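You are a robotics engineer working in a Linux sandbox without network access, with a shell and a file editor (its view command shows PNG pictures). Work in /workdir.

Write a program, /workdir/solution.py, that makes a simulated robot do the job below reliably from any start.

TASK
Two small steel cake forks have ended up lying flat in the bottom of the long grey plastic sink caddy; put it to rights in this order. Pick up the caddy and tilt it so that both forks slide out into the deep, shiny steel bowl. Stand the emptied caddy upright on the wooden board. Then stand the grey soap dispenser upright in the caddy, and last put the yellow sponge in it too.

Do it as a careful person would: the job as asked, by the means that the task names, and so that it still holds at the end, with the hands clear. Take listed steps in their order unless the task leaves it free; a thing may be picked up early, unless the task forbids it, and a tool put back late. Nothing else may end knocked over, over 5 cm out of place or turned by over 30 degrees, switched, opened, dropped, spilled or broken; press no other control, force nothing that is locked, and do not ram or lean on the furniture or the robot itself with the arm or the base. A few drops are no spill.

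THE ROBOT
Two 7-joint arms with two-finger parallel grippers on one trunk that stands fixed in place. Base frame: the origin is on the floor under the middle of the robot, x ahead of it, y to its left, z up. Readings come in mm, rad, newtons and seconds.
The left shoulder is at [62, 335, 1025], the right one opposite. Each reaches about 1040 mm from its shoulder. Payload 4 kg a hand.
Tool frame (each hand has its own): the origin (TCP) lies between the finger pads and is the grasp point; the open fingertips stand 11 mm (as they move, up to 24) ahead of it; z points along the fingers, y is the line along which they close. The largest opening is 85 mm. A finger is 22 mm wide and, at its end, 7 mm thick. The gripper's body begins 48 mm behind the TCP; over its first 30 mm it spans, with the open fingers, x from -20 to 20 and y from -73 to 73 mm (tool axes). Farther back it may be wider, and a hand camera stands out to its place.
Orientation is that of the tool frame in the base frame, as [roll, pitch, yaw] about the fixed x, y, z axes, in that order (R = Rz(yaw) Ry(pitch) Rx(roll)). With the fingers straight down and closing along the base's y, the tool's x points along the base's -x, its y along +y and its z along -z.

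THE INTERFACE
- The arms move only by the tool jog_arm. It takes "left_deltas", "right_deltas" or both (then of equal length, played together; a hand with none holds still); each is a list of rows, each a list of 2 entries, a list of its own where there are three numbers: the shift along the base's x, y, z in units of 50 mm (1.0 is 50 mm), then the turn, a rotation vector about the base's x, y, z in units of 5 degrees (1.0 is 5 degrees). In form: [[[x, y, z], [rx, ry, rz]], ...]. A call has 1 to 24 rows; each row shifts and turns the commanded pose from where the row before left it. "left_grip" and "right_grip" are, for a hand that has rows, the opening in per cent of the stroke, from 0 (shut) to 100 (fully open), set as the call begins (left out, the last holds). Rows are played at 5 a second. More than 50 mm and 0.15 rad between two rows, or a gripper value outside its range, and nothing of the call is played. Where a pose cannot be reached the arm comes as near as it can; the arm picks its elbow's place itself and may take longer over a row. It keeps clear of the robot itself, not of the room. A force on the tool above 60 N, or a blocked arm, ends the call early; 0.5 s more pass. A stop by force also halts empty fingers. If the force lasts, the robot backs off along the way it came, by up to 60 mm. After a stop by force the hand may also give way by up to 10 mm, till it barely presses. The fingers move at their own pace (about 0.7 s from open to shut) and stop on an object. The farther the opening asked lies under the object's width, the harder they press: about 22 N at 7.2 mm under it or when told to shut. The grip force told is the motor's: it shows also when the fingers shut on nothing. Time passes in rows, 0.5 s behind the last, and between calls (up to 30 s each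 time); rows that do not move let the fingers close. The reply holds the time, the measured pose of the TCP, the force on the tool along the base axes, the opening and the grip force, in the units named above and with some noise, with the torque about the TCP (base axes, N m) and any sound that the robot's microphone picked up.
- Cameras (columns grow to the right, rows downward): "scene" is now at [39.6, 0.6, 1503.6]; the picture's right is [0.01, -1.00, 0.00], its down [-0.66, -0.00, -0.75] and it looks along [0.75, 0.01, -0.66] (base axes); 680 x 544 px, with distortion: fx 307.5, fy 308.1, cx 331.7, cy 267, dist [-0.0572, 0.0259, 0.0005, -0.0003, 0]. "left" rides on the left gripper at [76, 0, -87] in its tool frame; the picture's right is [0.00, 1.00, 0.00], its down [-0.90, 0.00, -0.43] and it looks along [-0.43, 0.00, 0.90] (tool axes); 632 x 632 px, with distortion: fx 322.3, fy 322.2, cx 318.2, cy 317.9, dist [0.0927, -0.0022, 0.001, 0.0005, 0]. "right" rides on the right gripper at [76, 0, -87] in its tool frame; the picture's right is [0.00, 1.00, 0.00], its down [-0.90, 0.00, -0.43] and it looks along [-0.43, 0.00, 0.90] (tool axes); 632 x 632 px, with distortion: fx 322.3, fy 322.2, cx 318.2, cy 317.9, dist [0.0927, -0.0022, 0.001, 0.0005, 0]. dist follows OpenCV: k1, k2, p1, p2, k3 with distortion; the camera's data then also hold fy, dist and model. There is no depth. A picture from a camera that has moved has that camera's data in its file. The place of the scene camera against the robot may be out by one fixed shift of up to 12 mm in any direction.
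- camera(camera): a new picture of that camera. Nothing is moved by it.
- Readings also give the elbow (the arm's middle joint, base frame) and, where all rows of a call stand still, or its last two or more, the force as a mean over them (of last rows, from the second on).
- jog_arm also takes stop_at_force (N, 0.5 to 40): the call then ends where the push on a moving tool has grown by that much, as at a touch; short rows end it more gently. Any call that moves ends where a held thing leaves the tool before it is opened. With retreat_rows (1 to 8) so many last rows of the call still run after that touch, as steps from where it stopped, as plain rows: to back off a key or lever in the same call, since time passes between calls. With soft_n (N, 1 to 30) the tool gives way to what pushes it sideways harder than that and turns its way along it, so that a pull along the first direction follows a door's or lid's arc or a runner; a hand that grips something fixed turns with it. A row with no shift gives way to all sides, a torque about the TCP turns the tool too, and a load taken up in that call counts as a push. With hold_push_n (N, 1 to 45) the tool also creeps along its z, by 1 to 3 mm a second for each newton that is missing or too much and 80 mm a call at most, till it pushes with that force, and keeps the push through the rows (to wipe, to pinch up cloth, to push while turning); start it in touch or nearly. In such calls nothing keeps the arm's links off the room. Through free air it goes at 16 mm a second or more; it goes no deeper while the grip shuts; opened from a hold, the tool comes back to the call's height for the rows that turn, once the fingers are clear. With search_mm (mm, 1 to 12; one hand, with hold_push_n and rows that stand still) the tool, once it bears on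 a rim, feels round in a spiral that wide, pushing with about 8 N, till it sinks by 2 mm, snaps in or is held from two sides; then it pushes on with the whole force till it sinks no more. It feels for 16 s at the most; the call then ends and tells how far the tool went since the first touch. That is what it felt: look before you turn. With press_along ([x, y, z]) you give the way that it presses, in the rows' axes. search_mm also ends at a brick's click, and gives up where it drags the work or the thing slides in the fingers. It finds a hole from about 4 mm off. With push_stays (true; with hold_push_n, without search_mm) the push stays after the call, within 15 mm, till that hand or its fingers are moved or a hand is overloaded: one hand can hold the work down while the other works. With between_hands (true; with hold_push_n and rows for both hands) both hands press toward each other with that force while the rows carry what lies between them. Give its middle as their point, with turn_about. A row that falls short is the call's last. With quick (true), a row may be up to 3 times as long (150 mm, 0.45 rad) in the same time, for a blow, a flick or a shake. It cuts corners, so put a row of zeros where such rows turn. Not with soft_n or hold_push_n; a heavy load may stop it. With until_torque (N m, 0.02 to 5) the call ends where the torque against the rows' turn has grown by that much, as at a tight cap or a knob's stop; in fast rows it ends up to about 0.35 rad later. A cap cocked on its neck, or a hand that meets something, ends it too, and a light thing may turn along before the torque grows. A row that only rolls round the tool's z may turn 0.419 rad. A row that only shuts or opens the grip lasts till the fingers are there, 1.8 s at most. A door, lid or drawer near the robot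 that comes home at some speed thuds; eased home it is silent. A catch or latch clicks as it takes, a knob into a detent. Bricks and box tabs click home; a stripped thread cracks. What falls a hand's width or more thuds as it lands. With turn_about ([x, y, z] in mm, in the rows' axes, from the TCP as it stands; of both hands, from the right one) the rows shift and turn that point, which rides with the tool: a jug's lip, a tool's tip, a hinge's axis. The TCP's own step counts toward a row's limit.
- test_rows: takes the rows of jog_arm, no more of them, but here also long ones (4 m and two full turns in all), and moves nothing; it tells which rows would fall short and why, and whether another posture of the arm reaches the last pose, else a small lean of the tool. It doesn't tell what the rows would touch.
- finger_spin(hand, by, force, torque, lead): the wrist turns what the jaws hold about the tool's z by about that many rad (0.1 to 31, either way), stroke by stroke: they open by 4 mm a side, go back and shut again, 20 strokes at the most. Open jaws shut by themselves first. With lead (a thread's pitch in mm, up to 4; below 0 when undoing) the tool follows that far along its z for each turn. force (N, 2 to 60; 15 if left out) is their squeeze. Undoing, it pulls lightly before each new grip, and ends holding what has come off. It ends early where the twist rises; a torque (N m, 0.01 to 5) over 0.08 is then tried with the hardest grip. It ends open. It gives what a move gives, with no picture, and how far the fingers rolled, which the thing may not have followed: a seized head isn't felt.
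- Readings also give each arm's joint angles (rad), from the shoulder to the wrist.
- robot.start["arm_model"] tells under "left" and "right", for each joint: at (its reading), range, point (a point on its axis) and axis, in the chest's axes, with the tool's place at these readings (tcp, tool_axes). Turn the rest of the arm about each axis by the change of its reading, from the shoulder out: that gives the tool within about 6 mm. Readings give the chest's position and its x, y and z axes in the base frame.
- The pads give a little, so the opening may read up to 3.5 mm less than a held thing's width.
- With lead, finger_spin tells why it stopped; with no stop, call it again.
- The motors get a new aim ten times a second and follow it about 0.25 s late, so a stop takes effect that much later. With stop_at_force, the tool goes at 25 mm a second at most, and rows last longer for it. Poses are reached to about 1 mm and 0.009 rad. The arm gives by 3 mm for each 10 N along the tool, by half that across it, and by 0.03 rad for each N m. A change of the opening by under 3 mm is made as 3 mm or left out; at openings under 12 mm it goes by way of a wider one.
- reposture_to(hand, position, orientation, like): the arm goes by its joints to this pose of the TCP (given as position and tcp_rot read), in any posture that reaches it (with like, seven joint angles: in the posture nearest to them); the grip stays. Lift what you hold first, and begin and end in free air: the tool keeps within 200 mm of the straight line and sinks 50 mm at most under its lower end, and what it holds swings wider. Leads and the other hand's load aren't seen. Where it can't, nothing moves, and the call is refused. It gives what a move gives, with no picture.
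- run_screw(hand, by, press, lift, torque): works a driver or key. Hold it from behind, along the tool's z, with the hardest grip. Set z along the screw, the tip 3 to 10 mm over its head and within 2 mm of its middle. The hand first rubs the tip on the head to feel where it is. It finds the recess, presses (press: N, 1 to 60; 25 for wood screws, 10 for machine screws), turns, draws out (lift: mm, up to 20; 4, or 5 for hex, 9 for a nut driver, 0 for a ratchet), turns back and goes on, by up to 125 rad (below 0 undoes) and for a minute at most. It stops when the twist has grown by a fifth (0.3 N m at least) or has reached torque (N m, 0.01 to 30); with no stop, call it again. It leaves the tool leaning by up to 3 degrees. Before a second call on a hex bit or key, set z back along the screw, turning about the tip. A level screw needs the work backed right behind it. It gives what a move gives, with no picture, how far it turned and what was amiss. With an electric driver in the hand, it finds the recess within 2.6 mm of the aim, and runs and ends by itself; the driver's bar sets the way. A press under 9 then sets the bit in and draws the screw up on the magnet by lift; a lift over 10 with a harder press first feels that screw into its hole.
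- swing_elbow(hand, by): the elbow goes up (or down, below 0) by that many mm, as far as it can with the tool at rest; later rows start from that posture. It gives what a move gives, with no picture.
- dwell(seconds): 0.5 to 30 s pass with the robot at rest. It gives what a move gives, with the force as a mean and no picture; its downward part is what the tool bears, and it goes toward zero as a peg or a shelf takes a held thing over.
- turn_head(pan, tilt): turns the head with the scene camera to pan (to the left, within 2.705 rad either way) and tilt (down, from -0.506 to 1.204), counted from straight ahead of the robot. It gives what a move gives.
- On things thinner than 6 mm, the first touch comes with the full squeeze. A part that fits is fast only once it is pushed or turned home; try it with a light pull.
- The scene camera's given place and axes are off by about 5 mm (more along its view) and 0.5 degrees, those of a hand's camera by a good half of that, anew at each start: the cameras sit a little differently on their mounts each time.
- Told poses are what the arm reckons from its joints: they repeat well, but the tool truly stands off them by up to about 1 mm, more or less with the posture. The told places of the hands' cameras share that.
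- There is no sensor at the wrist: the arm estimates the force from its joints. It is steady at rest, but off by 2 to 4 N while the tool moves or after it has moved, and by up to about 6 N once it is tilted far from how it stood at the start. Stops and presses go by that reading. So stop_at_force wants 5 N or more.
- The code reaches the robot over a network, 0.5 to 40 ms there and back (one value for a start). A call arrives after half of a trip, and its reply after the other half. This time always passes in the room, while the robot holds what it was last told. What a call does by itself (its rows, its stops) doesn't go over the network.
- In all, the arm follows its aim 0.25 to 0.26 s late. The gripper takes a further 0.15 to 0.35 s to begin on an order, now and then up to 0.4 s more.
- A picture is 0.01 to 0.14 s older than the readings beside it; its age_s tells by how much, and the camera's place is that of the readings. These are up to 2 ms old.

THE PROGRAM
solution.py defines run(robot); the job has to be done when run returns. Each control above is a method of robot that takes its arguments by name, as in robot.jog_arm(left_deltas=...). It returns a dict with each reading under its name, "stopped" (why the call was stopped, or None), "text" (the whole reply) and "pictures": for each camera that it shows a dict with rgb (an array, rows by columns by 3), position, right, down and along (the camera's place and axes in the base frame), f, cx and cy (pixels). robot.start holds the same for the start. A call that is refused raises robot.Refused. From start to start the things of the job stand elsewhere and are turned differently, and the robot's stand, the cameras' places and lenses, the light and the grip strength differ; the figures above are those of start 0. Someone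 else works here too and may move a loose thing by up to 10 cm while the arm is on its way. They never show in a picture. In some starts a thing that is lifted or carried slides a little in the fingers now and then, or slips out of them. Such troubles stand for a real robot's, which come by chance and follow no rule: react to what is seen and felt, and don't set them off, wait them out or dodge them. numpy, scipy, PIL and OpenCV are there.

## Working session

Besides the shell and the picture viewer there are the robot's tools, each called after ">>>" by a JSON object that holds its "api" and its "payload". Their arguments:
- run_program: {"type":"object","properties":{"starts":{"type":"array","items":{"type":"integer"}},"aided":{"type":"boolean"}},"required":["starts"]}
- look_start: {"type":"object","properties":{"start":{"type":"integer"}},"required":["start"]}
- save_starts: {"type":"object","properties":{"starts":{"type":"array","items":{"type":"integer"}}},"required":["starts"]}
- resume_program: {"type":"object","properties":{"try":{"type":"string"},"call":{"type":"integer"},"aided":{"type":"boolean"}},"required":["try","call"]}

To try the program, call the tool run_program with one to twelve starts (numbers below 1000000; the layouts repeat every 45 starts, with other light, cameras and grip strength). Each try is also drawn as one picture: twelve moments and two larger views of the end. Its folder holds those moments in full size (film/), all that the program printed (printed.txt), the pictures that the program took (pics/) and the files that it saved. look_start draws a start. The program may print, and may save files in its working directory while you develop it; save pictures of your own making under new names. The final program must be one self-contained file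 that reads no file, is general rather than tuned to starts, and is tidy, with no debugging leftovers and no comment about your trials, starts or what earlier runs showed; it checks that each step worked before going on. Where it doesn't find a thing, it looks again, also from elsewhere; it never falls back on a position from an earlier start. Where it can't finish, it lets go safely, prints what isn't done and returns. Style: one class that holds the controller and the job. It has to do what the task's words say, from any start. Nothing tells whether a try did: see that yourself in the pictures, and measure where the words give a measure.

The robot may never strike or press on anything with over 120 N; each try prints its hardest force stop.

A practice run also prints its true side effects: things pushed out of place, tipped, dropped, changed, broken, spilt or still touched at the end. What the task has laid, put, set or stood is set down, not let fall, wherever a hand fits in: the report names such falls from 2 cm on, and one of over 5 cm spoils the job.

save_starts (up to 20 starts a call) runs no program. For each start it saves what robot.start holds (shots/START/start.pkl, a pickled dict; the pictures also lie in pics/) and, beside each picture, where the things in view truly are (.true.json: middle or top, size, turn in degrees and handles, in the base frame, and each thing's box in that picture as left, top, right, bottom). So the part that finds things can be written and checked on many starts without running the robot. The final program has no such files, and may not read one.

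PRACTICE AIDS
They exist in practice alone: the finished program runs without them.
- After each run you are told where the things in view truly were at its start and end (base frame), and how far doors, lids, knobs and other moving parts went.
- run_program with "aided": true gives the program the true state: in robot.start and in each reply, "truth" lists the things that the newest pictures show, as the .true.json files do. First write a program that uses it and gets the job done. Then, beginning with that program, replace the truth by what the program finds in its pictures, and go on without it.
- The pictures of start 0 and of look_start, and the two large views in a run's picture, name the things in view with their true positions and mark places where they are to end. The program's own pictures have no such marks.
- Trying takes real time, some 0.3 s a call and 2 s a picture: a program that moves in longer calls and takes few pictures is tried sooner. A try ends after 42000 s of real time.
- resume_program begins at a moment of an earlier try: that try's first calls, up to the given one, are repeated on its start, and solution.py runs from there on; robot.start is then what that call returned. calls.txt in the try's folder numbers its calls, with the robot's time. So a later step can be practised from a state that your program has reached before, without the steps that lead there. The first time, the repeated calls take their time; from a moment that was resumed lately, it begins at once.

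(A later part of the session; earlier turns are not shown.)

```bash
cd /workdir; cat src/20_plan.py
```

```text
    # ---------------------------------------------------------------------------- planning

    def penalty(self, gap, comfortable):
        """Nothing for a comfortable gap, rising as it narrows, unfit once it is gone.

        A plan that was made before a grasp has to hold after it, so then a little less will do.
        """
        tight = (1 - gap / comfortable).clip(0)
        return np.where(tight > (1.15 if self.held else 1), UNFIT - gap, 10 * tight ** 2 + 12 * tight ** 8)

    def others(self, name):
        return [thing for thing in self.things.items() if thing[0] != name]

    def surroundings(self, hand):
        """The blocks of everything that stays put while this hand works."""
        other = HANDS[hand == "left"]
        centres, radii = self.body(other, self.joints(other)[None], self.opening(other))
        bulky = around(centres[0, radii > 14], radii[radii > 14] + 10)
        unseen = UNSEEN if len(self.things) < len(SOLIDS) else ()
        return np.concatenate([blocks(self.room, FITTINGS + unseen), blocks(pose(), [*TRUNK, *bulky])])

    def crowding(self, centres, radii, fixed, near=(), absent=()):
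        """The cost of an arm's spheres for coming close to the room or to things.

        They may come as close as they like to the things in near; those in absent are left out.
        """
        gaps, bulky = over_worktop(apply(inverse(self.room), centres)) - radii, radii > 10
        cost = self.penalty(gaps[:, bulky].min(1) - 6, 30) + self.penalty(gaps[:, ~bulky].min(1) - 1, 3)
        cost += self.penalty(clearance(centres, radii, fixed), 40)
        for name, place in self.things.items():
            if name not in absent:
                gap = clearance(centres, radii, solid(name, place))
                cost += self.penalty(gap + 1, 6) if name in near else self.penalty(gap, 30)
        return cost

    def strain(self, hand, q, opening, fixed, load=None, near=(), absent=()):
        """The cost of postures; load is a carried thing's name and its poses in the tool frame."""
        centres, radii = self.body(hand, q, opening)
        low, high = self.arms[hand]["range"].T
        cost = self.penalty(np.minimum(q - low, high - q).min(1) - 0.04, 0.4)
        cost += self.penalty(q[:, 3] - 0.3, 0.4) + self.penalty(centres[:, 4, 2] - 1120, 120)
        if load:
            spheres = load_spheres(load[0])
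            carried = apply(self.forward(hand, q)[0] @ load[1], spheres[:, :3])
            absent = (*absent, load[0])
            standing = apply(self.things[load[0]], spheres[:, :3])[None]
            things = [solid(*thing) for thing in self.things.items() if thing[0] not in (*absent, *near)]
            for obstacles, sizes in [(fixed, spheres[:, 3]), *((each, spheres[:, 3] + 5) for each in things)]:
                leeway = (4 - clearance(standing, sizes, obstacles)).clip(0)
                cost += self.penalty(clearance(carried, sizes, obstacles) + leeway, 40)
        return cost + self.crowding(centres, radii, fixed, near, absent)

    def trace(self, hand, q, paths, opening, load=None, cost=0.0, **scene):
        """Follows paths (n, t, 4, 4) in thought; gives the last postures and the costs so far."""
        q, total = q.copy(), np.zeros(len(q)) + cost
        fixed = self.surroundings(hand)
        for goals in paths.swapaxes(0, 1):
            live = np.flatnonzero(total < UNFIT)
            if not len(live):
                break
            q[live], miss = self.solve(hand, q[live], goals[live], 3)
            carried = load and (load[0], np.broadcast_to(load[1], (len(q), 4, 4))[live])
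            cost = self.strain(hand, q[live], opening, fixed, carried, **scene)
            total[live] += np.where((cost >= UNFIT) | (miss > 3), UNFIT, cost / 5)
        return q, total

    def routes(self, hand, goal):
        """Ways through joint space from here to a posture, the best first."""
        here, opening = self.joints(hand), self.opening(hand)
        low, high = self.arms[hand]["range"].T
        fixed = self.surroundings(hand)
        share = np.linspace(0, 1, 11)[:, None]
        for spread, count in ((0.0, 1), (0.3, 150), (0.6, 400)):
            middle = self.random.uniform(0.2, 0.8, (count, 1)) * (goal - here) + here
            middle = (middle + spread * self.random.normal(size=(count, 7))).clip(low + 0.1, high - 0.1)
            steps = np.concatenate([here + (middle - here)[:, None] * share,
                                    middle[:, None] + (goal - middle)[:, None] * share], 1)
            costs = self.strain(hand, steps.reshape(-1, 7), opening, fixed).reshape(count, -1)
            easiest = np.maximum(np.minimum.accumulate(costs, axis=1), costs[:, -1:])
            length = np.linalg.norm(np.diff(steps, axis=1), axis=2).sum(1)
            cost = 1.5 * (costs - easiest).max(1) + length + (costs >= UNFIT).sum(1)
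            for best in cheapest(cost, 2):
                if spread == 0 and cost[best] - length[best] < 2:
                    yield [goal]
                elif spread:
                    yield [middle[best], goal]

    def travel(self, hand, goal, opening=None):
        """Takes an empty hand through free air to a posture; tells whether it got there."""
        if opening is not None and abs(self.opening(hand) - opening) > 3:
            self.grip(hand, opening)
        for _ in range(3):
            route = next(self.routes(hand, goal), None)
            if route is None:
                return False
            if all(self.swing(hand, stop) for stop in route):
                return True
        return False

    def swing(self, hand, goal):
        """Goes straight through joint space, in legs so short that the arm takes no other way."""
        here = self.joints(hand)
        legs = int(np.abs(goal - here)[:6].max() / 0.7) + 1
        for stop in np.linspace(here, goal, legs + 1)[1:]:
            tool = self.forward(hand, stop[None])[0][0]
            try:
                reply = self.call("reposture_to", hand=hand, position=tool[:3, 3].tolist(),
                                  orientation=Rotation.from_matrix(tool[:3, :3]).as_euler("xyz").tolist(),
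                                  like=stop.tolist())
            except self.robot.Refused:
                return False
            if reply["stopped"]:
                return False
        return np.abs(self.joints(hand) - goal).max() < 0.5

    def creep(self, hand, goals, stride, **scene):
        """Takes a hand through some poses, one by one, as far as there is room for that."""
        for goal in goals:
            q, _ = self.solve(hand, self.joints(hand)[None], goal[None], 6)
            _, cost = self.trace(hand, q, goal[None, None], self.opening(hand), **scene)
            if cost[0] >= UNFIT or not self.follow(hand, goal, stride, stride / 230):
                break

    def go_to_best(self, hands, tools, extra):
        """Takes one of the hands to whichever of some poses is easiest; gives that hand or None."""
        options = []
        for hand in hands:
            index, q = self.postures(hand, tools)
            if len(index):
                cost = self.strain(hand, q, self.opening(hand), self.surroundings(hand)) + extra[index]
                cost += 0.7 * np.linalg.norm(q - self.joints(hand), axis=1)
                options += [(cost[best], hand, q[best]) for best in cheapest(cost, 3)]
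        for _, hand, q in sorted(options, key=lambda option: option[0]):
            if self.travel(hand, q):
                return hand
        return None

    def rest(self, hand):
        """Takes a hand up and aside, open, with its camera facing the work."""
        if hand in self.rests and self.is_at(hand, self.rests[hand]):
            return
        if self.opening(hand) < STROKE - 5:
            self.grip(hand, STROKE)
        x, y, z = combinations((300, 380, 460), (360, 440), (1240, 1300))
        places = np.c_[x, y * (1 if hand == "left" else -1), z]
        dx, dy, dz = (apply(self.room, SURVEY[:1]) - places).T
        lean = np.degrees(np.arctan2(np.hypot(dx, dy), -dz)).clip(None, 50)
        if self.go_to_best([hand], tool_pose(places, np.degrees(np.arctan2(dy, dx)), lean), x / 100):
            self.rests[hand] = self.tool(hand)

    def plan_grasp(self, name, grasps, liking, opening, onward):
        """Chooses hand, posture and grasp (a tool pose in the thing's frame) for a whole errand.

        onward(hand, postures, tool poses, the thing's poses in the tool) prices what follows.
        """
        options, spheres = [], hand_spheres(opening)
        for hand in HANDS:
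            tools = self.things[name] @ grasps
            rough = self.crowding(apply(tools, spheres[:, :3]), spheres[:, 3], self.surroundings(hand), (name,))
            fitting = np.flatnonzero(rough + liking < UNFIT)
            index, first = self.postures(hand, backed(tools[fitting], STANDOFF))
            if not len(index):
                continue
            index = fitting[index]
            tools = tools[index]
            q, cost = self.trace(hand, first, glide(backed(tools, STANDOFF), tools, 5), opening,
                                 near=(name,))
            cost += liking[index]
            ranked = cheapest(cost, len(cost))
            kinds = np.c_[index, np.round(q[:, 2] / 0.8), np.sign(q[:, 5]), np.round(q[:, 6] / 3)][ranked]
            keep = ranked[np.sort(np.unique(kinds, axis=0, return_index=True)[1])][:24]
            if len(keep):
                rest = onward(hand, q[keep], tools[keep], grasps[index[keep]])
                options += [(total, hand, first[k], grasps[index[k]], opening)
                            for k, total in zip(keep, cost[keep] + rest) if total < UNFIT]
        return options

    def carrying(self, hand, name, tools, grips, ends, floors, long_way, inward):
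        """Paths of a tool that take a thing up, across, and to an end that is in the air.

        On its way it swings in toward the shoulder by inward mm, where the arm has more room.
        """
        begins = tools @ grips
        middles = apply(begins, load_spheres(name)[:, :3]).mean(1)
        free = shifted(begins, (apply(self.room, [BASIN_EXIT]) - middles) * (1, 1, 0) * (middles[:, 2:] < COUNTER - 30))
        lifted = raised(free, name, np.maximum(floors, lowest(begins, name)))
        across = glide(lifted, ends, 14, long_way == 1)
        toward = (self.arms[hand]["points"][1] - across[..., :3, 3]) * (1, 1, 0)
        bow = inward[:, None] * np.sin(np.linspace(0, np.pi, 15)[1:])
        across = shifted(across, toward * (bow / np.linalg.norm(toward, axis=-1))[..., None])
        heights = np.linspace(lowest(lifted, name), lowest(ends, name), 15).T[:, 1:]
        places = np.concatenate([begins[:, None], glide(free, lifted, 3), raised(across, name, heights)], 1)
        angle = np.linalg.norm(turn_between(begins, ends), axis=1)
        effort = 0.7 * np.where(long_way, 2 * np.pi - angle, angle) + inward / 60
        effort += UNFIT * long_way * (angle < 1.8)
        return self.drawn_in(hand, places @ inverse(grips)[:, None])[:, 1:], effort

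    def reach(self, hand, tools):
        """From the shoulder to the wrist, for poses of the tool."""
        return backed(tools, WRIST)[..., :3, 3] - self.arms[hand]["points"][1]

    def drawn_in(self, hand, paths):
        """Paths of a tool, moved toward the shoulder where they stretch the arm between their ends."""
        reach = self.reach(hand, paths)
        ends = np.linalg.norm(reach[:, [0, -1]], axis=-1).T
        most = np.linspace(*ends, paths.shape[1]).T.clip(EASY_REACH)
        share = np.sqrt((most ** 2 - reach[..., 2] ** 2).clip(0) / (reach[..., :2] ** 2).sum(-1))
        return shifted(paths, reach * (1, 1, 0) * (share.clip(None, 1) - 1)[..., None])

    def plan_delivery(self, hand, q, tools, grips, name, goals=None):
        """For each start, the cheapest way to carry a thing to one of the goals and let go.

        Gives the costs and the tool's paths; their last three poses lower the thing.
        """
        width = width_between_pads(name, grips).max()
        wide = (BOTTLE_WIDTH if name == "dispenser" else width) + HOLDS[name].release
        spheres = hand_spheres(wide)
        goals, liking, near = goals or self.goals(name, grips)
        goals = np.broadcast_to(goals, (len(q), *goals.shape[-3:]))
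        liking = np.broadcast_to(liking, goals.shape[:2])
        ends = (goals @ inverse(grips)[:, None]).reshape(-1, 4, 4)
        reach = np.linalg.norm(self.reach(hand, ends), axis=1)
        rough = self.crowding(apply(ends, spheres[:, :3]), spheres[:, 3], self.surroundings(hand),
                              near, (name,))
        rough += self.penalty(FULL_REACH - reach, 90) + self.penalty(reach - 270, 120)
        rough += 0.7 * np.linalg.norm(turn_between(np.repeat(tools, goals.shape[1], 0), ends), axis=1)
        count = min(goals.shape[1], max(6, 48 // len(q)))
        chosen = np.argsort(rough.reshape(len(q), -1) + liking, axis=1)[:, :count]
        start, rank, rise, long_way, inward = combinations(
            range(len(q)), range(count), CARRY_HEIGHTS, (0, 1), (0, 120)).astype(int)
        goal = start, chosen[start, rank]
        above = raised(goals[goal], name, np.maximum(COUNTER + rise, lowest(goals[goal], name) + 75))
        paths, effort = self.carrying(hand, name, tools[start], grips[start], above, COUNTER + rise,
                                      long_way, inward)
        paths = np.concatenate([paths, glide(above, goals[goal], 3) @ inverse(grips)[start, None]], 1)
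        load = (name, grips[start])
        q, cost = self.trace(hand, q[start], paths[:, :-3], width, load, cost=effort // UNFIT * UNFIT)
        q, cost = self.trace(hand, q, paths[:, -3:], width, load, cost, near=near)
        away = glide(paths[:, -1], leaving(name, paths[:, -1], grips[start]), 5)
        _, cost = self.trace(hand, q, np.concatenate([paths[:, -1:], away], 1), wide, None, cost,
                             near=near, absent=(name,))
        cost += liking[goal] + effort + rise / 100
        best = best_of_each(cost, len(chosen), 1)
        return cost[best], paths[best]

    def pouring_poses(self, heading, tilts, cant=0.0):
        """Poses of the caddy with its lower end over the near side of the bowl's mouth.

        With a cant it also leans sideways by that many degrees.
        """
        bowl = self.things["bowl"][:3, 3]
        lip = pose(bowl, np.asarray(heading, float)[..., None]) @ pose((-POUR_BACK, 0, 0), roll=cant)
        places = lip @ pose(pitch=tilts) @ pose((-CADDY_INSIDE[0] / 2, 0, -CADDY[2]))
        return raised(places, "caddy", bowl[2] + BOWL_HEIGHT + POUR_GAP)

    def plan_pour(self, hand, q, tools, grips):
        """For each start, the cheapest way to pour and then to reach the board.

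        Gives the costs, the tool's paths to the start of the pour and the pour's headings.
        """
        starts = len(q)
        start, heading, rise, long_way, inward = combinations(
            range(starts), range(0, 360, 15), (70, BOWL_HEIGHT + 20), (0, 1), (0, 120)).astype(int)
        pours = self.pouring_poses(heading, POUR_TILTS)
        paths, effort = self.carrying(hand, "caddy", tools[start], grips[start], pours[:, 0],
                                      COUNTER + rise, long_way, inward)
        steepest = np.maximum(POUR_TILTS[0], tilt_of(tools @ grips)[start]) + 3
        spills = tilt_of(paths @ grips[start, None]).max(1) > steepest
        paths = np.concatenate([paths, pours[:, 1:] @ inverse(grips)[start, None]], 1)
        too_far = np.linalg.norm(self.reach(hand, paths), axis=-1).max(1) > FULL_REACH
        q, cost = self.trace(hand, q[start], paths, CADDY_WALL, ("caddy", grips[start]),
                             UNFIT * (spills | too_far | (effort >= UNFIT)))
        cost += effort
        keep = best_of_each(cost, starts, max(1, 12 // starts))
        cost[keep] += self.plan_delivery(hand, q[keep], paths[keep, -1], grips[start[keep]], "caddy")[0]
        best = keep[best_of_each(cost[keep], starts, 1)]
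        return cost[best], paths[best, :1 - len(POUR_TILTS)], heading[best]

    def grasps(self, name):
        """Sets of tool poses in a thing's frame by which it can be taken, with costs and opening."""
        tipped = is_tipped(self.things[name])
        if name == "caddy":
            end, side, lean, flipped = combinations((0, 180), (-1, 1), (15, 25, 35, 45), (0, 1))
            angle = np.radians(lean)
            height = CADDY[2] - np.minimum(48 * np.cos(angle) - 20 * np.sin(angle) - 12, 12)
            along = FORK_ROOM - 24 * np.sin(angle) - 11 * np.cos(angle)
            wall = np.array(CADDY[:2]) / 2 - CADDY_WALL / 2 - 1
            turn = pose(yaw=180 * flipped)
            by_side = tool_pose(np.c_[along, side * wall[1], height], 0, lean) @ turn
            by_end = tool_pose(np.c_[0 * side - wall[0], 0 * side, height], 90 * side, lean) @ turn
            liking = 0.04 * np.abs(lean - 30) + 3 * flipped
            yield (np.concatenate([pose(yaw=end) @ by_side, pose(yaw=end) @ by_end]),
                   np.r_[liking, liking + 5], 30)
        elif name == "dispenser" and tipped:
            for heights, opening, cost in (((35, 70), 72, 0), ((NECK_HEIGHT - 3,), 44, 10)):
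                height, heading, lean, flipped = combinations(heights, range(0, 360, 6), range(40, 141, 10), (0, 1))
                tools = tool_pose(np.c_[0 * height, 0 * height, height], heading, lean) @ pose(yaw=180 * flipped)
                yield backed(tools, 5), cost + 0.05 * np.abs(lean - 65) + 3 * flipped + 3 * (height < 50), opening
        elif name == "dispenser":
            heading, lean = combinations(range(0, 360, 10), (40, 50, 60, 70, 80))
            liking = 0.005 * (lean - 65) ** 2 + 1.5 * (1 - np.cos(np.radians(heading))) ** 2  # nozzle away
            yield tool_pose((0, 0, 72), heading, lean), liking, 76
            yield tool_pose((0, 0, NECK_HEIGHT), heading, lean), liking + 30, 60
        else:
            side, skew, lean = combinations(range(0, 360, 90), (-15, 0, 15), (-25, -12, 0, 12, 24, 36, 46, 56))
            top = pose((0, SPONGE[1] / 2, SPONGE[2] / 2), roll=-90) if tipped else pose((0, 0, SPONGE[2]))
            yield (top @ tool_pose((0, 0, 0), side + skew, lean),
                   0.08 * np.abs(lean - 5) + 0.4 * np.abs(skew) + UNFIT * tipped * (side % 180 == 0), 80)

    def spare_places(self, name):
        """Like goals, for each of some spots where a thing can be left, upright or as it came."""
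        spheres, spots = load_spheres(name), self.free_spots(40)
        lies = np.array([pose(), self.origin][:1 + is_tipped(self.origin)])
        lies = raised(shifted(lies, -apply(lies, spheres[:, :3]).mean(1)), name, 0)
        places = pose(spots)[:, None] @ np.concatenate(pose(yaw=range(20, 360, 40))[:, None] @ lies)
        centres = apply(places.reshape(-1, 4, 4), spheres[:, :3])
        obstacles = [blocks(self.room, FITTINGS), *(solid(*thing) for thing in self.others(name))]
        cost = self.penalty(clearance(centres, spheres[:, 3], np.concatenate(obstacles)) - 5, 55)
        cost += UNFIT * ~on_counter(apply(inverse(self.room), centres), 30).all(1)
        cost += np.linalg.norm(centres.mean(1) - apply(self.room, SURVEY)[0], axis=1) / 30
        cost = cost.reshape(len(spots), -1) + self.random.uniform(0, 3, places.shape[1]) + tilt_of(places) / 15
        return [(places[spot], cost[spot], ()) for spot in distinct(spots, 1 / cost.min(1), 8, 90)]

    def goals(self, name, grips):
        """Where a thing may end, a cost for each place, and what the hand comes near there."""
        if name == "caddy":
            yaw = np.arange(0, 360, 15)
            return (self.things["board"] @ pose((0, 0, BOARD[2]), yaw),
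                    12 * np.abs(np.sin(np.radians(yaw))), ("board",))
        caddy = self.things["caddy"]
        if name == "dispenser":
            end, yaw = combinations((-1, 1), range(0, 360, 15))
            inward = (-end * np.cos(np.radians(yaw))).clip(0)
            return (caddy @ pose(np.c_[DISPENSER_SEAT * end, 0 * end, 0 * end + CADDY_WALL], yaw),
                    3 * inward + np.where(end > 0, *self.end_costs), ("caddy", "board"))
        end = -np.sign((inverse(caddy) @ self.things["dispenser"])[0, 3])
        along, heading, lean, roll = combinations(
            (30, 40, 50), range(0, 360, 90), (-12, 0, 12, 24, 36), (-10, 0, 10))
        places = caddy @ tool_pose((0, 0, 0), heading, lean) @ pose(roll=roll) @ grips[:, None]
        middles = apply(caddy, np.c_[along * end, 0 * along, 0 * along])
        places = shifted(places, middles - apply(places, [(0, 0, SPONGE[2] / 2)])[..., 0, :])
        corners = apply(inverse(caddy) @ places, load_spheres(name)[:, :3])
        room = np.min(np.array(CADDY_INSIDE) / 2 - np.abs(corners[..., :2]), axis=(-1, -2)) - 4
        slope = np.degrees(np.arccos(np.abs(places[..., 2, :3]).max(-1).clip(None, 1)))
        return (raised(places, name, caddy[2, 3] + CADDY_WALL + 2),
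                0.05 * np.abs(along - 44) + 0.2 * slope + self.penalty(room, 10), ("caddy", "board", "dispenser"))
```

```bash
cd /workdir; cat src/30_see.py
```

```text
    # ------------------------------------------------------------------------------ seeing

    def snap(self, camera):
        """A new view by one of the cameras."""
        picture = self.call("camera", camera=camera)["pictures"][camera]
        return self.view_of(camera, picture)

    def view_of(self, camera, picture):
        """A picture with the arms blanked out and with the counter's colour taken as neutral."""
        centres, radii = zip(*(self.body(hand, self.joints(hand)[None], self.opening(hand)) for hand in HANDS))
        view = make_view(picture, np.concatenate(centres, 1)[0], np.concatenate(radii) + 4)
        view.camera, view.frame = camera, view.frame @ self.mounts[camera]
        view.tool = self.tool(camera) if camera in HANDS else None
        if self.room is not None and not self.held:
            _, blue, green, shown = sample(view, self.free_spots(25))
            self.tints[camera] += list(np.c_[blue, green][shown > 0.99])
        if self.tints[camera]:
            view.layers[..., 1:3] -= np.median(self.tints[camera], axis=0)
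        return view

    def free_spots(self, step):
        """Points on the counter that none of the fittings takes up."""
        spots = combinations(np.arange(-750, 580, step), np.arange(-570, 800, step), (COUNTER,)).T
        spots = spots[on_counter(spots, 0)]
        gaps = clearance(spots[:, None] + (0, 0, 20), np.zeros(1), blocks(pose(), FITTINGS))
        return apply(self.room, spots[gaps > 0])

    def find_room(self, view):
        """The kitchen's frame, from the sink and the counter's edge in a view, or None."""
        sink, rows = pose((-SINK[0], -SINK[1], 0)), marks_of("room")
        middles = combinations(range(150, 1100, 12), range(-900, 900, 12), (0,)).T
        scores = agreement([view], marks_of("sink"), pose(middles) @ sink, 6, (-4, 4))
        rooms = pose(middles[distinct(middles, scores, 150, 13), None], np.arange(0, 360, 1.5)) @ sink
        stands = inverse(rooms)[..., :3, 3]
        rooms = rooms[(stands[..., 0] < -100) & (stands[..., 1] > 100)]
        scores = agreement([view], rows, rooms, 6, (-5, 5))
        rooms = np.array([refine([view], rows, room, room, (0, 0, 0.05, 30, 30, 0))
                          for room in rooms[distinct(rooms[:, :3, 3], scores, 5, 25)]])
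        scores = agreement([view], rows, rooms, 3, (-4, 0, 4))
        return rooms[scores.argmax()] if scores.max() > 0.45 else None

    def remount(self, views, move):
        """Corrects a camera's frame and its views, in which everything showed moved by that much."""
        change = inverse(move)
        self.mounts[views[0].camera] = self.mounts[views[0].camera] @ change
        for view in views:
            view.frame = view.frame @ change

    def calibrate_hand(self, views):
        """Measures how a hand's camera sits, by the open fingers in its views."""
        bare = [copy.copy(view) for view in views]
        for view in bare:
            view.frame, view.layers = pose(), np.maximum(view.layers, np.float32((-9, -9, -9, 1)))
        pads = placed(marks_of("pads"), inverse(views[0].frame) @ views[0].tool)
        self.remount(views, search(bare, pads, pose(), pose(), (0.004, 0.004, 0.004, 2.5, 2.5, 3.7), 0.7))

    def calibrate_head(self, view):
        """Measures how the head's camera sits, by all that the hands' cameras have found."""
        known = {**self.things, "room": self.room}
        rows = np.concatenate([placed(marks_of(name), place) for name, place in known.items()])
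        move = search([view], rows, pose(), view.frame, (0.008, 0.008, 0.008, 8, 8, 10), 3)
        self.remount([view], inverse(view.frame) @ move @ view.frame)

    def resting_spots(self, name):
        """Points on the counter, the board and the floors of sink and caddy where a thing can be."""
        spots = self.free_spots(10)
        if name in HOLDS:
            x, y = combinations(range(-140, 141, 10), range(-140, 141, 10))
            basin = np.c_[x + SINK[0], y + SINK[1], 0 * x + BASIN_FLOOR][np.hypot(x, y) < BASIN_RADIUS - 20]
            spots = np.r_[spots, apply(self.room, basin)]
        for support, size, height in (("board", BOARD[:2], BOARD[2]), ("caddy", CADDY_INSIDE, CADDY_WALL)):
            if support in self.things and name in HOLDS and name != support:
                over = np.abs(apply(inverse(self.things[support]), spots)[:, :2]) < np.array(size) / 2
                spots[over.all(1), 2] = self.things[support][2, 3] + height
        for other in {"caddy", "bowl"} & set(self.things) if name in ("dispenser", "sponge") else ():
            spots = spots[clearance(spots[:, None] + (0, 0, 30), np.zeros(1), solid(other, self.things[other])) > 10]
        return spots

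    def guesses(self, name, views, prior):
        """For each way in which a thing can lie, its likely places, going by its colour alone."""
        spots, look = self.resting_spots(name), LOOKS[PARTS[name][0][0]]
        if prior is not None:
            spots = spots[np.linalg.norm(spots[:, :2] - prior[:2, 3], axis=1) < 140]
        for height, yaws, lie in LIES[name]:
            points = spots[:, None] + combinations((-10, 10), (-10, 10), (height,)).T
            _, blue, green, shown = np.stack([sample(view, points) for view in views], 1)
            unlike_counter = (blue / look[4] + green / look[5]).clip(0, 2.5)
            fit = fits_colour(look, blue, green) * (0.5 + 0.2 * unlike_counter) * (shown > 0.99)
            fit = fit.sum((0, 2)) / ((shown > 0.99).sum((0, 2)) + 1)
            likely = np.argsort(-fit)[:12000 // len(yaws)]
            yield (pose(spots[likely[fit[likely] > 0.2], None], yaws) @ pose(*lie)).reshape(-1, 4, 4)

    def find(self, name, views, prior=None):
        """A thing's place as the views show it, or None; with a prior place, only near that."""
        others, places = self.others(name), []
        for tipped, guesses in enumerate(self.guesses(name, views, prior)):
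            rows = marks_of(name, tipped)
            for place in shortlist(views, rows, guesses, others) if len(guesses) else ():
                for reaches in ((14, 10, 7), (7, 5, 4, 3)):
                    if name == "dispenser":
                        spun = place @ pose(yaw=np.arange(0, 360, 10))
                        place = spun[agreement(views, rows, spun, 3, (-2, 2), others).argmax()]
                    place = refine(views, rows, place, pose(place[:3, 3]), (0, 0, 0.3, 20, 20, tipped),
                                   reaches, others)
                places.append(place)
        if prior is not None:
            freedom = (0, 0, 0.15 if name == "dispenser" else 0.02, 3, 3, 0)
            places.append(refine(views, marks_of(name, is_tipped(prior)), prior, pose(prior[:3, 3]), freedom,
                                 (8, 6, 4, 3), others))
        if not places:
            return None
        scores = np.array([agreement(views, marks_of(name, is_tipped(place)), place[None], 2.5, (-1.5, 1.5), others)[0]
                           - 0.06 * is_tipped(place) for place in places])
        if prior is not None:
            scores[-1] += 0.05
        self.dbg = np.array(places), scores
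        place = places[scores.argmax()]
        if prior is not None and not is_tipped(place):
            place = place @ pose(yaw=ALIKE[name] * np.round(yaw_of(inverse(place) @ prior) / ALIKE[name]))
        stays = prior is not None and np.linalg.norm((place - prior)[:3, 3]) < 6
        in_sink = place[2, 3] < COUNTER - 50  # where edges are faint and nothing else lies
        return place if scores.max() > FOUND[name] - 0.1 * stays - 0.08 * in_sink else None

    def is_in_sight(self, name, views):
        """Whether most of a thing, at the place where it was last seen, would show in a view."""
        others = self.others(name)
        lines = [outline(view, marks_of(name), self.things[name][None], others) for view in views]
        return any(np.average((sample(view, line.points)[3] > 0.99) & line.clear, weights=line.length) > 0.7
                   for view, line in zip(views, lines))

    def measure_dispenser(self, views):
        """Like measure_load, but the pump blocks the hand's own view.

        The opening tells whether the bottle has sunk, and the other views whether it has then swung.
        """
        name, hand, grip = self.held
        if self.opening(hand) < self.width - 3:
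            grip = grip @ pose((0, 0, inverse(grip)[2, 3] - np.interp(self.opening(hand), *NARROWING)))
        swings = np.arange(-60, 61, 3) if self.opening(hand) < 40 else np.zeros(1)
        grips = pose(pitch=swings) @ grip
        good, seen, _ = tally([view for view in views if view.camera != hand], marks_of(name, True),
                              self.tool(hand) @ grips, 3, (-3, 0, 3))
        return grips[np.argmax(good - 0.45 * seen - 0.25 * np.abs(swings) + 7 * (swings == 0))]

    def measure_load(self, views):
        """The held thing's pose in the tool frame; it can slide and turn between the pads."""
        name, hand, grip = self.held
        if name == "dispenser":
            return self.measure_dispenser(views)
        tool, rows = self.tool(hand), marks_of(name)
        down = tool[:3, :3] @ (tool[2, :3] * (-1, 0, -1))
        places = pose(np.outer(range(0, 72, 6), down)) @ tool @ grip
        good, seen, _ = tally(views, rows, places, 3, (-3, 3))
        places = np.array([places[0], *(search(views, rows, places[k], tool, (0.01, 0.07, 0.01, 10, 1, 10), 2.5)
                                        for k in sorted({0, (good - 0.3 * seen).argmax()}))])
        good, seen, _ = tally(views, rows, places, 2.5, (-1.5, 1.5))
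        self.dbg = places, good, seen
        merit = good - 0.45 * seen
        merit[0] += 5 + 0.05 * seen[0]
        return inverse(tool) @ places[merit.argmax()]

    def sees_forks(self, place, view):
        """Whether something narrow, bright and less blue than the caddy shows on its floor."""
        floor = apply(place, combinations(range(-88, 89), range(-32, 33), (CADDY_WALL + 1,)).T)
        bright, blue, _, shown = sample(view, floor).reshape(4, 177, 65)
        shown = (shown > 0.99) & ~hides("caddy", place, view.frame[:3, 3], floor).reshape(shown.shape)
        ridges = cv2.morphologyEx(np.where(shown, bright, 9).astype(np.float32), cv2.MORPH_TOPHAT, np.ones((17, 17)))
        self.dbg = bright, blue, shown, ridges
        self.fk = (shown & (ridges > 0.25) & (blue < 0.1)).sum()
        return (shown & (ridges > 0.25) & (blue < 0.1)).sum() > 220
```

```bash
cd /workdir; cat src/40_job.py src/9*.py
```

```text
    # ----------------------------------------------------------------------------- looking

    def look_at(self, point, distance, views=()):
        """Views of a point by a hand, from another side than the views given: one or none."""
        heading, lean = combinations(range(0, 360, 30), (5, 20, 35, 48))
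        tools = tool_pose(point, heading, lean) @ pose((-60, 0, 87 - distance))
        extra = 0.1 * lean
        for view in views:
            extra += (8 - np.linalg.norm(tools[:, :3, 3] - view.frame[:3, 3], axis=1) / 35).clip(0)
        hand = self.go_to_best(HANDS, tools, extra)
        if not hand:
            return []
        view = self.snap(hand)
        self.rest(hand)
        return [view]

    def overview(self):
        return [self.snap(camera) for camera in CAMERAS]

    def register(self):
        """Finds the kitchen's frame with the head's camera, looking round if it has to."""
        self.room = self.find_room(self.view_of("scene", self.robot.start["pictures"]["scene"]))
        if self.room is not None:
            return
        for pan in (0.0, -0.6, 0.6, -1.2, 1.2):
            self.call("turn_head", pan=pan, tilt=0.75)
            self.room = self.find_room(self.snap("scene"))
            if self.room is not None:
                x, y, _ = apply(self.room, SURVEY)[0]
                self.call("turn_head", pan=float(np.arctan2(y, x)), tilt=0.75)
                return
        raise GiveUp("cannot find the counter")

    def survey(self):
        """Measures the cameras' mounts, the kitchen's frame and the places of all the things."""
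        self.register()
        for hand in HANDS:
            self.rest(hand)
        head, *views = self.overview()
        for point in apply(self.room, SURVEY[:3]):
            views += self.look_at(point, 400)
        for hand in HANDS:
            self.calibrate_hand([view for view in views if view.camera == hand])
        self.room = refine(views, marks_of("room"), self.room, self.room, (0, 0, 0.02, 15, 15, 0),
                           (25, 18, 12, 8, 5, 4))
        for name in PARTS:
            self.locate(name, views)
        self.calibrate_head(head)
        pump = apply(self.things["dispenser"], [(0, 0, 155)])
        if not any(sample(view, pump)[3] > 0.99 for view in views):
            self.locate("dispenser", self.look_at(pump[0] - (0, 0, 60), 400) + views)

    def update(self, name, views):
        """Brings a thing's place up to date if the views show it; tells whether they do."""
        place = self.find(name, views, self.things.get(name))
        if place is not None:
            self.things[name] = place
        return place is not None

    def locate(self, name, views):
        """Like update, but looks again, first near the old place and then all over the counter."""
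        if self.update(name, views):
            return
        prior, looks = self.things.pop(name, None), []
        near = [apply(prior, [(0, 0, 40)])[0]] * 2 if prior is not None else []
        for number, point in enumerate([*near, *apply(self.room, SURVEY)]):
            looks += self.look_at(point, 400, looks)
            place = self.find(name, looks[-2:], prior if number < len(near) else None) if looks else None
            if place is not None:
                self.things[name] = place
                return
        raise GiveUp(f"cannot find the {name}")

    def has_moved(self, name, views, tolerance):
        """Whether a thing is off the place where it was last seen, as far as the views can tell."""
        corners = combinations((-40, 40), (-20, 20), (0,)).T if name != "bowl" else [(0, 0, 0)]
        before = apply(self.things[name], corners)
        if not self.update(name, views) and self.is_in_sight(name, views):
            raise Mishap(f"the {name} is no longer there")
        return np.linalg.norm(apply(self.things[name], corners) - before, axis=1).max() > tolerance

    def review(self, name):
        """Looks at a thing from close by and brings all places up to date; gives the close views."""
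        close = self.look_at(apply(self.things.get(name, self.origin), [(0, 0, 40)])[0], 330)
        views = close + self.overview()
        for other in PARTS:
            needed = other in (name, SUPPORTS[name]) or other == "bowl" and not self.poured
            (self.locate if needed else self.update)(other, views)
        return close

    def is_holding(self, name, hand):
        return self.opening(hand) > HOLDS[name].least and self.state[hand + "_grip_force"] > 2

    def hangs_straight(self):
        """Whether the fingers hold the dispenser's neck, with its nozzle clear of the palm."""
        name, hand, grip = self.held
        return (is_under_pump(name, self.tool(hand), grip) and abs(self.opening(hand) - NECK_WIDTH) < 2
                and grip[2, 0] > -0.35)

    def check_load(self):
        """Makes sure that the thing is still well held and measures how; gives the views taken."""
        name, hand, grip = self.held
        views = self.overview()
        if not self.is_holding(name, hand):
            self.held = None
            self.grip(hand, width_between_pads(name, grip) + HOLDS[name].release)
            self.creep(hand, glide(self.tool(hand), backed(self.tool(hand), STANDOFF), 4), 15, absent=(name,))
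            del self.things[name]
            raise Mishap(f"the {name} slipped out")
        self.held = name, hand, self.measure_load(views)
        self.things[name], self.width = self.tool(hand) @ self.held[2], self.opening(hand)
        if np.linalg.norm((inverse(self.held[2]) - inverse(grip))[:3, 3]) > 20 and not self.hangs_straight():
            raise Mishap(f"the {name} slid in the fingers")
        return views

    # ----------------------------------------------------------------------------- the job

    @staticmethod
    def grips_for(name, grasps):
        """The thing's poses in the tool frame; the caddy's x points away from the hand."""
        grips = inverse(grasps)
        return grips @ pose(yaw=180.0 * (grasps[..., 0, 3] > 0)) if name == "caddy" else grips

    def options_for(self, name, spares=()):
        """Ways to take a thing and do its errand, or bring it to a spare place, the best first."""
        def onward(hand, q, tools, grasps):
            start = hand, q, tools, self.grips_for(name, grasps)
            if name == "caddy" and not self.poured and not spares:
                return self.plan_pour(*start)[0]
            return np.min([self.plan_delivery(*start, name, goals)[0] for goals in spares or [None]], axis=0)

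        options = []
        for grasps, liking, opening in self.grasps(name):
            tools = self.things[name] @ grasps
            for tried in self.tried:
                liking = liking + 12 * ((np.linalg.norm((tools - tried)[:, :3, 3], axis=1) < 20)
                                        & (np.linalg.norm(turn_between(tried, tools), axis=1) < 0.3))
            options += self.plan_grasp(name, grasps, liking, opening, onward)
        return sorted(options, key=lambda option: option[0])

    def rate_ends(self):
        """Prices each end of the caddy for the dispenser by how well the sponge goes in after it."""
        dispenser, costs = self.things["dispenser"], []
        for end in (1, -1):
            self.things["dispenser"] = self.things["caddy"] @ pose((end * DISPENSER_SEAT, 0, CADDY_WALL), 90)
            options = self.options_for("sponge")
            costs.append(min(options[0][0], 70) if options else 100)
        self.things["dispenser"], self.end_costs = dispenser, np.array(costs) - min(costs)

    def pick_up(self, name, options):
        """Takes a thing in one of some ways and lifts it clear of where it stood."""
        for _, hand, q, grasp, opening in options[:6]:
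            if self.travel(hand, q, opening):
                break
        else:
            raise Mishap(f"no way to reach the {name}")
        self.tried.append(self.things[name] @ grasp)
        standoff = self.tool(hand)
        try:
            self.close_on(name, hand, grasp)
        except Mishap:
            self.grip(hand, opening)
            self.follow(hand, standoff, stride=15)
            raise
        self.held = name, hand, self.grips_for(name, inverse(self.things[name]) @ self.tool(hand))
        self.origin, self.width = self.tool(hand) @ self.held[2], self.opening(hand)
        self.creep(hand, [shifted(self.tool(hand), (0, 0, 35))], 8, near=tuple(self.things), absent=(name,))
        self.check_load()

    def close_on(self, name, hand, grasp):
        """Goes in along the fingers, looking twice more on the way, and shuts them on a thing."""
        planned = self.things[name]
        goal = planned @ grasp
        for distance in (STANDOFF, 40):
            if not self.follow(hand, backed(goal, distance), stride=20):
                raise Mishap(f"the way to the {name} is blocked")
            place = self.find(name, [self.snap(hand)], self.things[name])
            if place is None:
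                raise Mishap(f"the {name} is no longer there")
            self.things[name] = place
            change = inverse(planned) @ place
            if np.linalg.norm(change[:3, 3]) > 20 or abs(yaw_of(change)) > (30 if name == "dispenser" else 12):
                raise Mishap(f"the {name} has moved")
            goal = (place @ pose(yaw=-yaw_of(change)) if name == "dispenser" else place) @ grasp
        if not self.follow(hand, np.array([backed(goal, 35), goal]), stride=5, stop_at_force=12):
            raise Mishap(f"the fingers ran into something at the {name}")
        self.grip(hand, HOLDS[name].squeeze)
        if not self.is_holding(name, hand):
            raise Mishap(f"the fingers missed the {name}")

    def carry(self, path):
        """Takes the held thing up and then across, but no farther once it stirs in the fingers."""
        name, hand, _ = self.held
        return all(self.follow(hand, leg, stride=22, sweep=0.08) and self.is_holding(name, hand)
                   and abs(self.opening(hand) - self.width) < 3 for leg in (self.tool(hand), path[:3], path[3:]))

    def pour(self):
        """Tilts the held caddy over the bowl until no fork is left in it."""
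        _, hand, _ = self.held
        for _ in range(5):
            cost, paths, headings = self.plan_pour(
                hand, self.joints(hand)[None], self.tool(hand)[None], self.held[2][None])
            if cost[0] >= UNFIT:
                raise Mishap("no way to the bowl")
            arrived = self.carry(paths[0, :-1])
            if not self.has_moved("bowl", self.check_load(), 20) and arrived:
                break
        else:
            raise Mishap("cannot bring the caddy to the bowl")
        self.tilt(headings[0], POUR_TILTS[:2])
        self.poured = self.tilt(headings[0], POUR_TILTS[2:])
        away_from_fingers = 1 if inverse(self.held[2])[1, 3] > 0 else -1
        for cant in (20, 10, -15, 0):
            cants = cant * away_from_fingers * np.hanning(len(SHAKE_TILTS)) ** 0.3
            self.poured = self.poured or self.tilt(headings[0], SHAKE_TILTS, cants)
        if not self.poured:
            raise Mishap("the forks stay in the caddy")
        clear = shifted(self.tool(hand), pose(yaw=headings[0])[:3, 0] * -30)  # of a fork that leans on the lip
        self.creep(hand, [clear], 6, load=("caddy", self.held[2]))

    def tilt(self, heading, tilts, cants=0.0):
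        """Tilts the caddy over the bowl, as far as there is room; tells whether that emptied it."""
        _, hand, grip = self.held
        self.creep(hand, self.pouring_poses(heading, tilts, cants) @ inverse(grip), 8, load=("caddy", grip))
        self.call("dwell", seconds=0.7)
        view = self.check_load()[CAMERAS.index(hand)]
        return tilt_of(self.things["caddy"]) > 85 and not self.sees_forks(self.things["caddy"], view)

    def way_to(self, goals):
        """The cost and the tool's path to take the held thing to its place or to other goals."""
        name, hand, grip = self.held
        cost, paths = self.plan_delivery(hand, self.joints(hand)[None], self.tool(hand)[None], grip[None], name, goals)
        return cost[0], paths[0]

    def deliver(self, goals=None):
        """Carries the held thing to its place or to other goals, lowers it and lets it go."""
        name, aside = self.held[0], np.zeros(3)
        support = SUPPORTS[name]
        for _ in range(6):
            cost, path = self.way_to(goals)
            if cost >= UNFIT:
                break
            goal = path[-1] @ self.held[2]
            arrived = self.carry(path[:-3])
            views = self.check_load()
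            if not goals:
                before = self.things[support]
                if self.has_moved(support, views, 15):
                    continue
                goal = self.things[support] @ inverse(before) @ goal
            if arrived:
                if self.lower(shifted(goal, aside), 30):
                    return self.let_go(shifted(goal, aside))
                aside[:2] = self.random.uniform(-8, 8, 2)
        raise Mishap(f"cannot set the {name} down")

    def lower(self, goal, slack):
        """Lowers the held thing till it stands; if that is over slack mm early, lifts it again."""
        name, hand, grip = self.held
        end = goal @ inverse(grip)
        above = shifted(end, (0, 0, max(self.tool(hand)[2, 3] - end[2, 3], 12)))
        self.follow(hand, above, stride=10, sweep=0.04)
        if self.follow(hand, shifted(end, (0, 0, 12)), stride=5, stop_at_force=10):
            depth = 30 if is_under_pump(name, end, grip) else 8  # it hangs less far down if it has swung
            self.follow(hand, shifted(end, (0, 0, -depth)), stride=2, stop_at_force=7)
        if self.tool(hand)[2, 3] - end[2, 3] < slack:
            return True
        self.follow(hand, above, stride=10)
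        self.check_load()
        return False

    def let_go(self, place):
        """Opens the fingers round the held thing, which stands at a place, and backs them away."""
        name, hand, grip = self.held
        away, width = leaving(name, self.tool(hand), grip), max(width_between_pads(name, grip), self.width)
        if is_under_pump(name, self.tool(hand), grip):
            self.grip(hand, max(self.opening(hand), NECK_WIDTH) + 6)
            self.follow(hand, shifted(self.tool(hand), (0, 0, -DIP)), stride=3, stop_at_force=6)
            width = BOTTLE_WIDTH
        self.things[name], self.origin, self.held = place, place, None
        self.grip(hand, width + HOLDS[name].release)
        self.follow(hand, away, stride=10)

    def set_aside(self, spares):
        """Sets the held thing down at whichever of some spare places is easiest to get to."""
        self.deliver(min(spares, key=lambda goals: self.way_to(goals)[0]))

    def put_back(self):
        """Sets the held thing down where it came from, if it is still over that place, or else aside."""
        name, hand, grip = self.held
        offset = (self.tool(hand) @ grip - self.origin)[:3, 3]
        above = np.hypot(*offset[:2]) < 30 and np.linalg.norm(turn_between(self.tool(hand) @ grip, self.origin)) < 0.25
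        if above and (offset[2] < 8 or self.lower(self.origin, np.inf)):
            self.let_go(self.origin)
        else:
            self.set_aside(self.spare_places(name))

    def make_safe(self):
        """Sets down what is held, which then has to be found anew, and takes both hands away."""
        if self.held:
            name, hand, _ = self.held
            try:
                self.put_back()
            except Mishap:
                if self.held:
                    drop = lowest(self.things[name], name) - COUNTER
                    self.follow(hand, shifted(self.tool(hand), (0, 0, -drop)), stride=5, stop_at_force=7)
                    self.let_go(self.tool(hand) @ self.held[2])
            self.things.pop(name, None)
        for hand in HANDS:
            self.rest(hand)

    def is_placed(self, name):
        """Whether a thing, as last seen, stands where the job wants it."""
        within = inverse(self.things[SUPPORTS[name]]) @ self.things[name]
        x, y, z = apply(within, [(0, 0, 15)])[0]
        if name == "caddy":
            return self.poured and np.hypot(x, y) < 35 and tilt_of(within) < 8
        return abs(x) < 80 and abs(y) < 25 and z < 45 and (name == "sponge" or tilt_of(within) < 10)

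    def attempt(self, name):
        """Does a thing's errand; if it lies too awkwardly for that, first moves it into the open."""
        self.origin = self.things[name]
        if name == "dispenser":
            self.rate_ends()
        options = self.options_for(name)
        if not options:
            spares = self.spare_places(name)
            self.pick_up(name, self.options_for(name, spares))
            return self.set_aside(spares)
        self.pick_up(name, options)
        if name == "caddy" and not self.poured:
            self.pour()
        self.deliver()

    def errand(self, name):
        """Takes a thing to its place and looks whether it is there, trying again after mishaps."""
        for _ in range(8):
            try:
                self.attempt(name)
            except Mishap as mishap:
                print(f"Trying again: {mishap}.")
            self.make_safe()
            close = self.review(name)
            if name == "caddy" and any(self.sees_forks(self.things[name], view) for view in close):
                self.poured = False
            if self.is_placed(name):
                return
        raise GiveUp(f"the {name} is not in its place")

    def run(self):
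        try:
            self.survey()
            for name in HOLDS:
                self.errand(name)
            for name in HOLDS:
                if not self.is_placed(name):
                    raise GiveUp(f"the {name} did not stay in its place")
        except GiveUp as trouble:
            print("Not done:", trouble)
        if self.room is not None:
            self.make_safe()

def run(robot):
    CaddyJob(robot).run()

class Logger:
    def __init__(s, robot):
        s.r=robot; s.start=robot.start; s.Refused=robot.Refused; s.log=[('start',{},{k:v for k,v in robot.start.items() if k!='pictures'})]; s.notes={}; s.events=[]
    def __getattr__(s, name):
        def f(**k):
            try: r=getattr(s.r,name)(**k)
            except s.Refused as e:
                s.log.append((name,k,{'refused':str(e)})); print('REFUSED',name,str(e)[:80]); raise
            s.log.append((name,k,{a:b for a,b in r.items() if a!='pictures'}))
            if r.get('stopped') and 'stop_at_force' not in k: print('STOPPED',len(s.log)-1,name,r['stopped'][:70])
            return r
        return f
class DevJob(CaddyJob):
    def ev(s,kind,**k):
        import time
        s.robot.events.append(dict(k,kind=kind,call=len(s.robot.log)-1,cpu=time.process_time()))
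    def snap(s,camera):
        import inspect
        v=super().snap(camera); L=s.robot; v.call=len(L.log)-1
        L.notes[v.call]=dict(camera=camera,held=s.held,things=dict(s.things),room=s.room,mounts=dict(s.mounts),tint=np.median(s.tints[camera],axis=0) if s.tints[camera] else 0,state={k:v for k,v in s.state.items() if k!='pictures'},stack=[f.function for f in inspect.stack()[1:8] if f.function[0]!='<'])
        return v
    def find(s,name,views,prior=None):
        s.dbg=None; p=super().find(name,views,prior); s.ev('find',name=name,views=[v.call for v in views],prior=prior,p=p,dbg=s.dbg,things=dict(s.things)); return p
    def measure_load(s,views):
        s.dbg=None; g=super().measure_load(views); t=s.tool(s.held[1]); s.ev('load',name=s.held[0],views=[v.call for v in views],prior=t@s.held[2],p=t@g,tool=t,dbg=s.dbg,w=s.opening(s.held[1])); return g
    def sees_forks(s,place,view):
        r=super().sees_forks(place,view); s.ev('forks',views=[view.call],p=place,n=s.fk); return r
    def options_for(s,name,goals=()):
        o=super().options_for(name,goals); s.ev('options',name=name+'*'*bool(goals),best=[(c,h,g) for c,h,_,g,_ in o[:1]],n=len(o)); return o
    def lower(s,goal,slack):
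        _,hand,grip=s.held; r=super().lower(goal,slack); s.ev('lower',gap=(s.tool(hand)@grip-goal)[2,3],ok=r); return r
def run(robot):
    import pickle
    L=Logger(robot); job=DevJob(L)
    try: job.run()
    finally:
        pickle.dump((L.log,L.notes),open('log.pkl','wb')); pickle.dump(L.events,open('events.pkl','wb'))

class MishapJob(DevJob):
    """Stages mishaps by plain gripper orders, to exercise the recovery code."""
    done=False
    def pick_up(s,name,options):
        if name!='dispenser' or s.done: return super().pick_up(name,options)
        s.done=True; mode=MODES[int(abs(s.things['caddy'][0,3])*7+abs(s.things['bowl'][1,3])*3)//40%len(MODES)]; print('STAGED',mode)
        super().pick_up(name,options); _,hand,grip=s.held
        if mode=='neck':
            s.follow(hand,shifted(s.tool(hand),(0,0,-36)),stride=4,stop_at_force=7); s.grip(hand,62); s.follow(hand,shifted(s.tool(hand),(0,0,62)),stride=8); s.grip(hand,0)
            s.follow(hand,shifted(s.tool(hand),(0,0,20)),stride=8); s.check_load()
        else:
            goal=s.things[name].copy(); goal[:3,3]=apply(s.room,[(262+s.random.uniform(-30,30),270,940)])[0]
            s.follow(hand,goal@inverse(grip),stride=15); s.grip(hand,80); s.check_load()
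MODES=('sink',)
def run(robot):
    import pickle
    L=Logger(robot); job=MishapJob(L)
    try: job.run()
    finally:
        pickle.dump((L.log,L.notes),open('log.pkl','wb')); pickle.dump(L.events,open('events.pkl','wb'))
```

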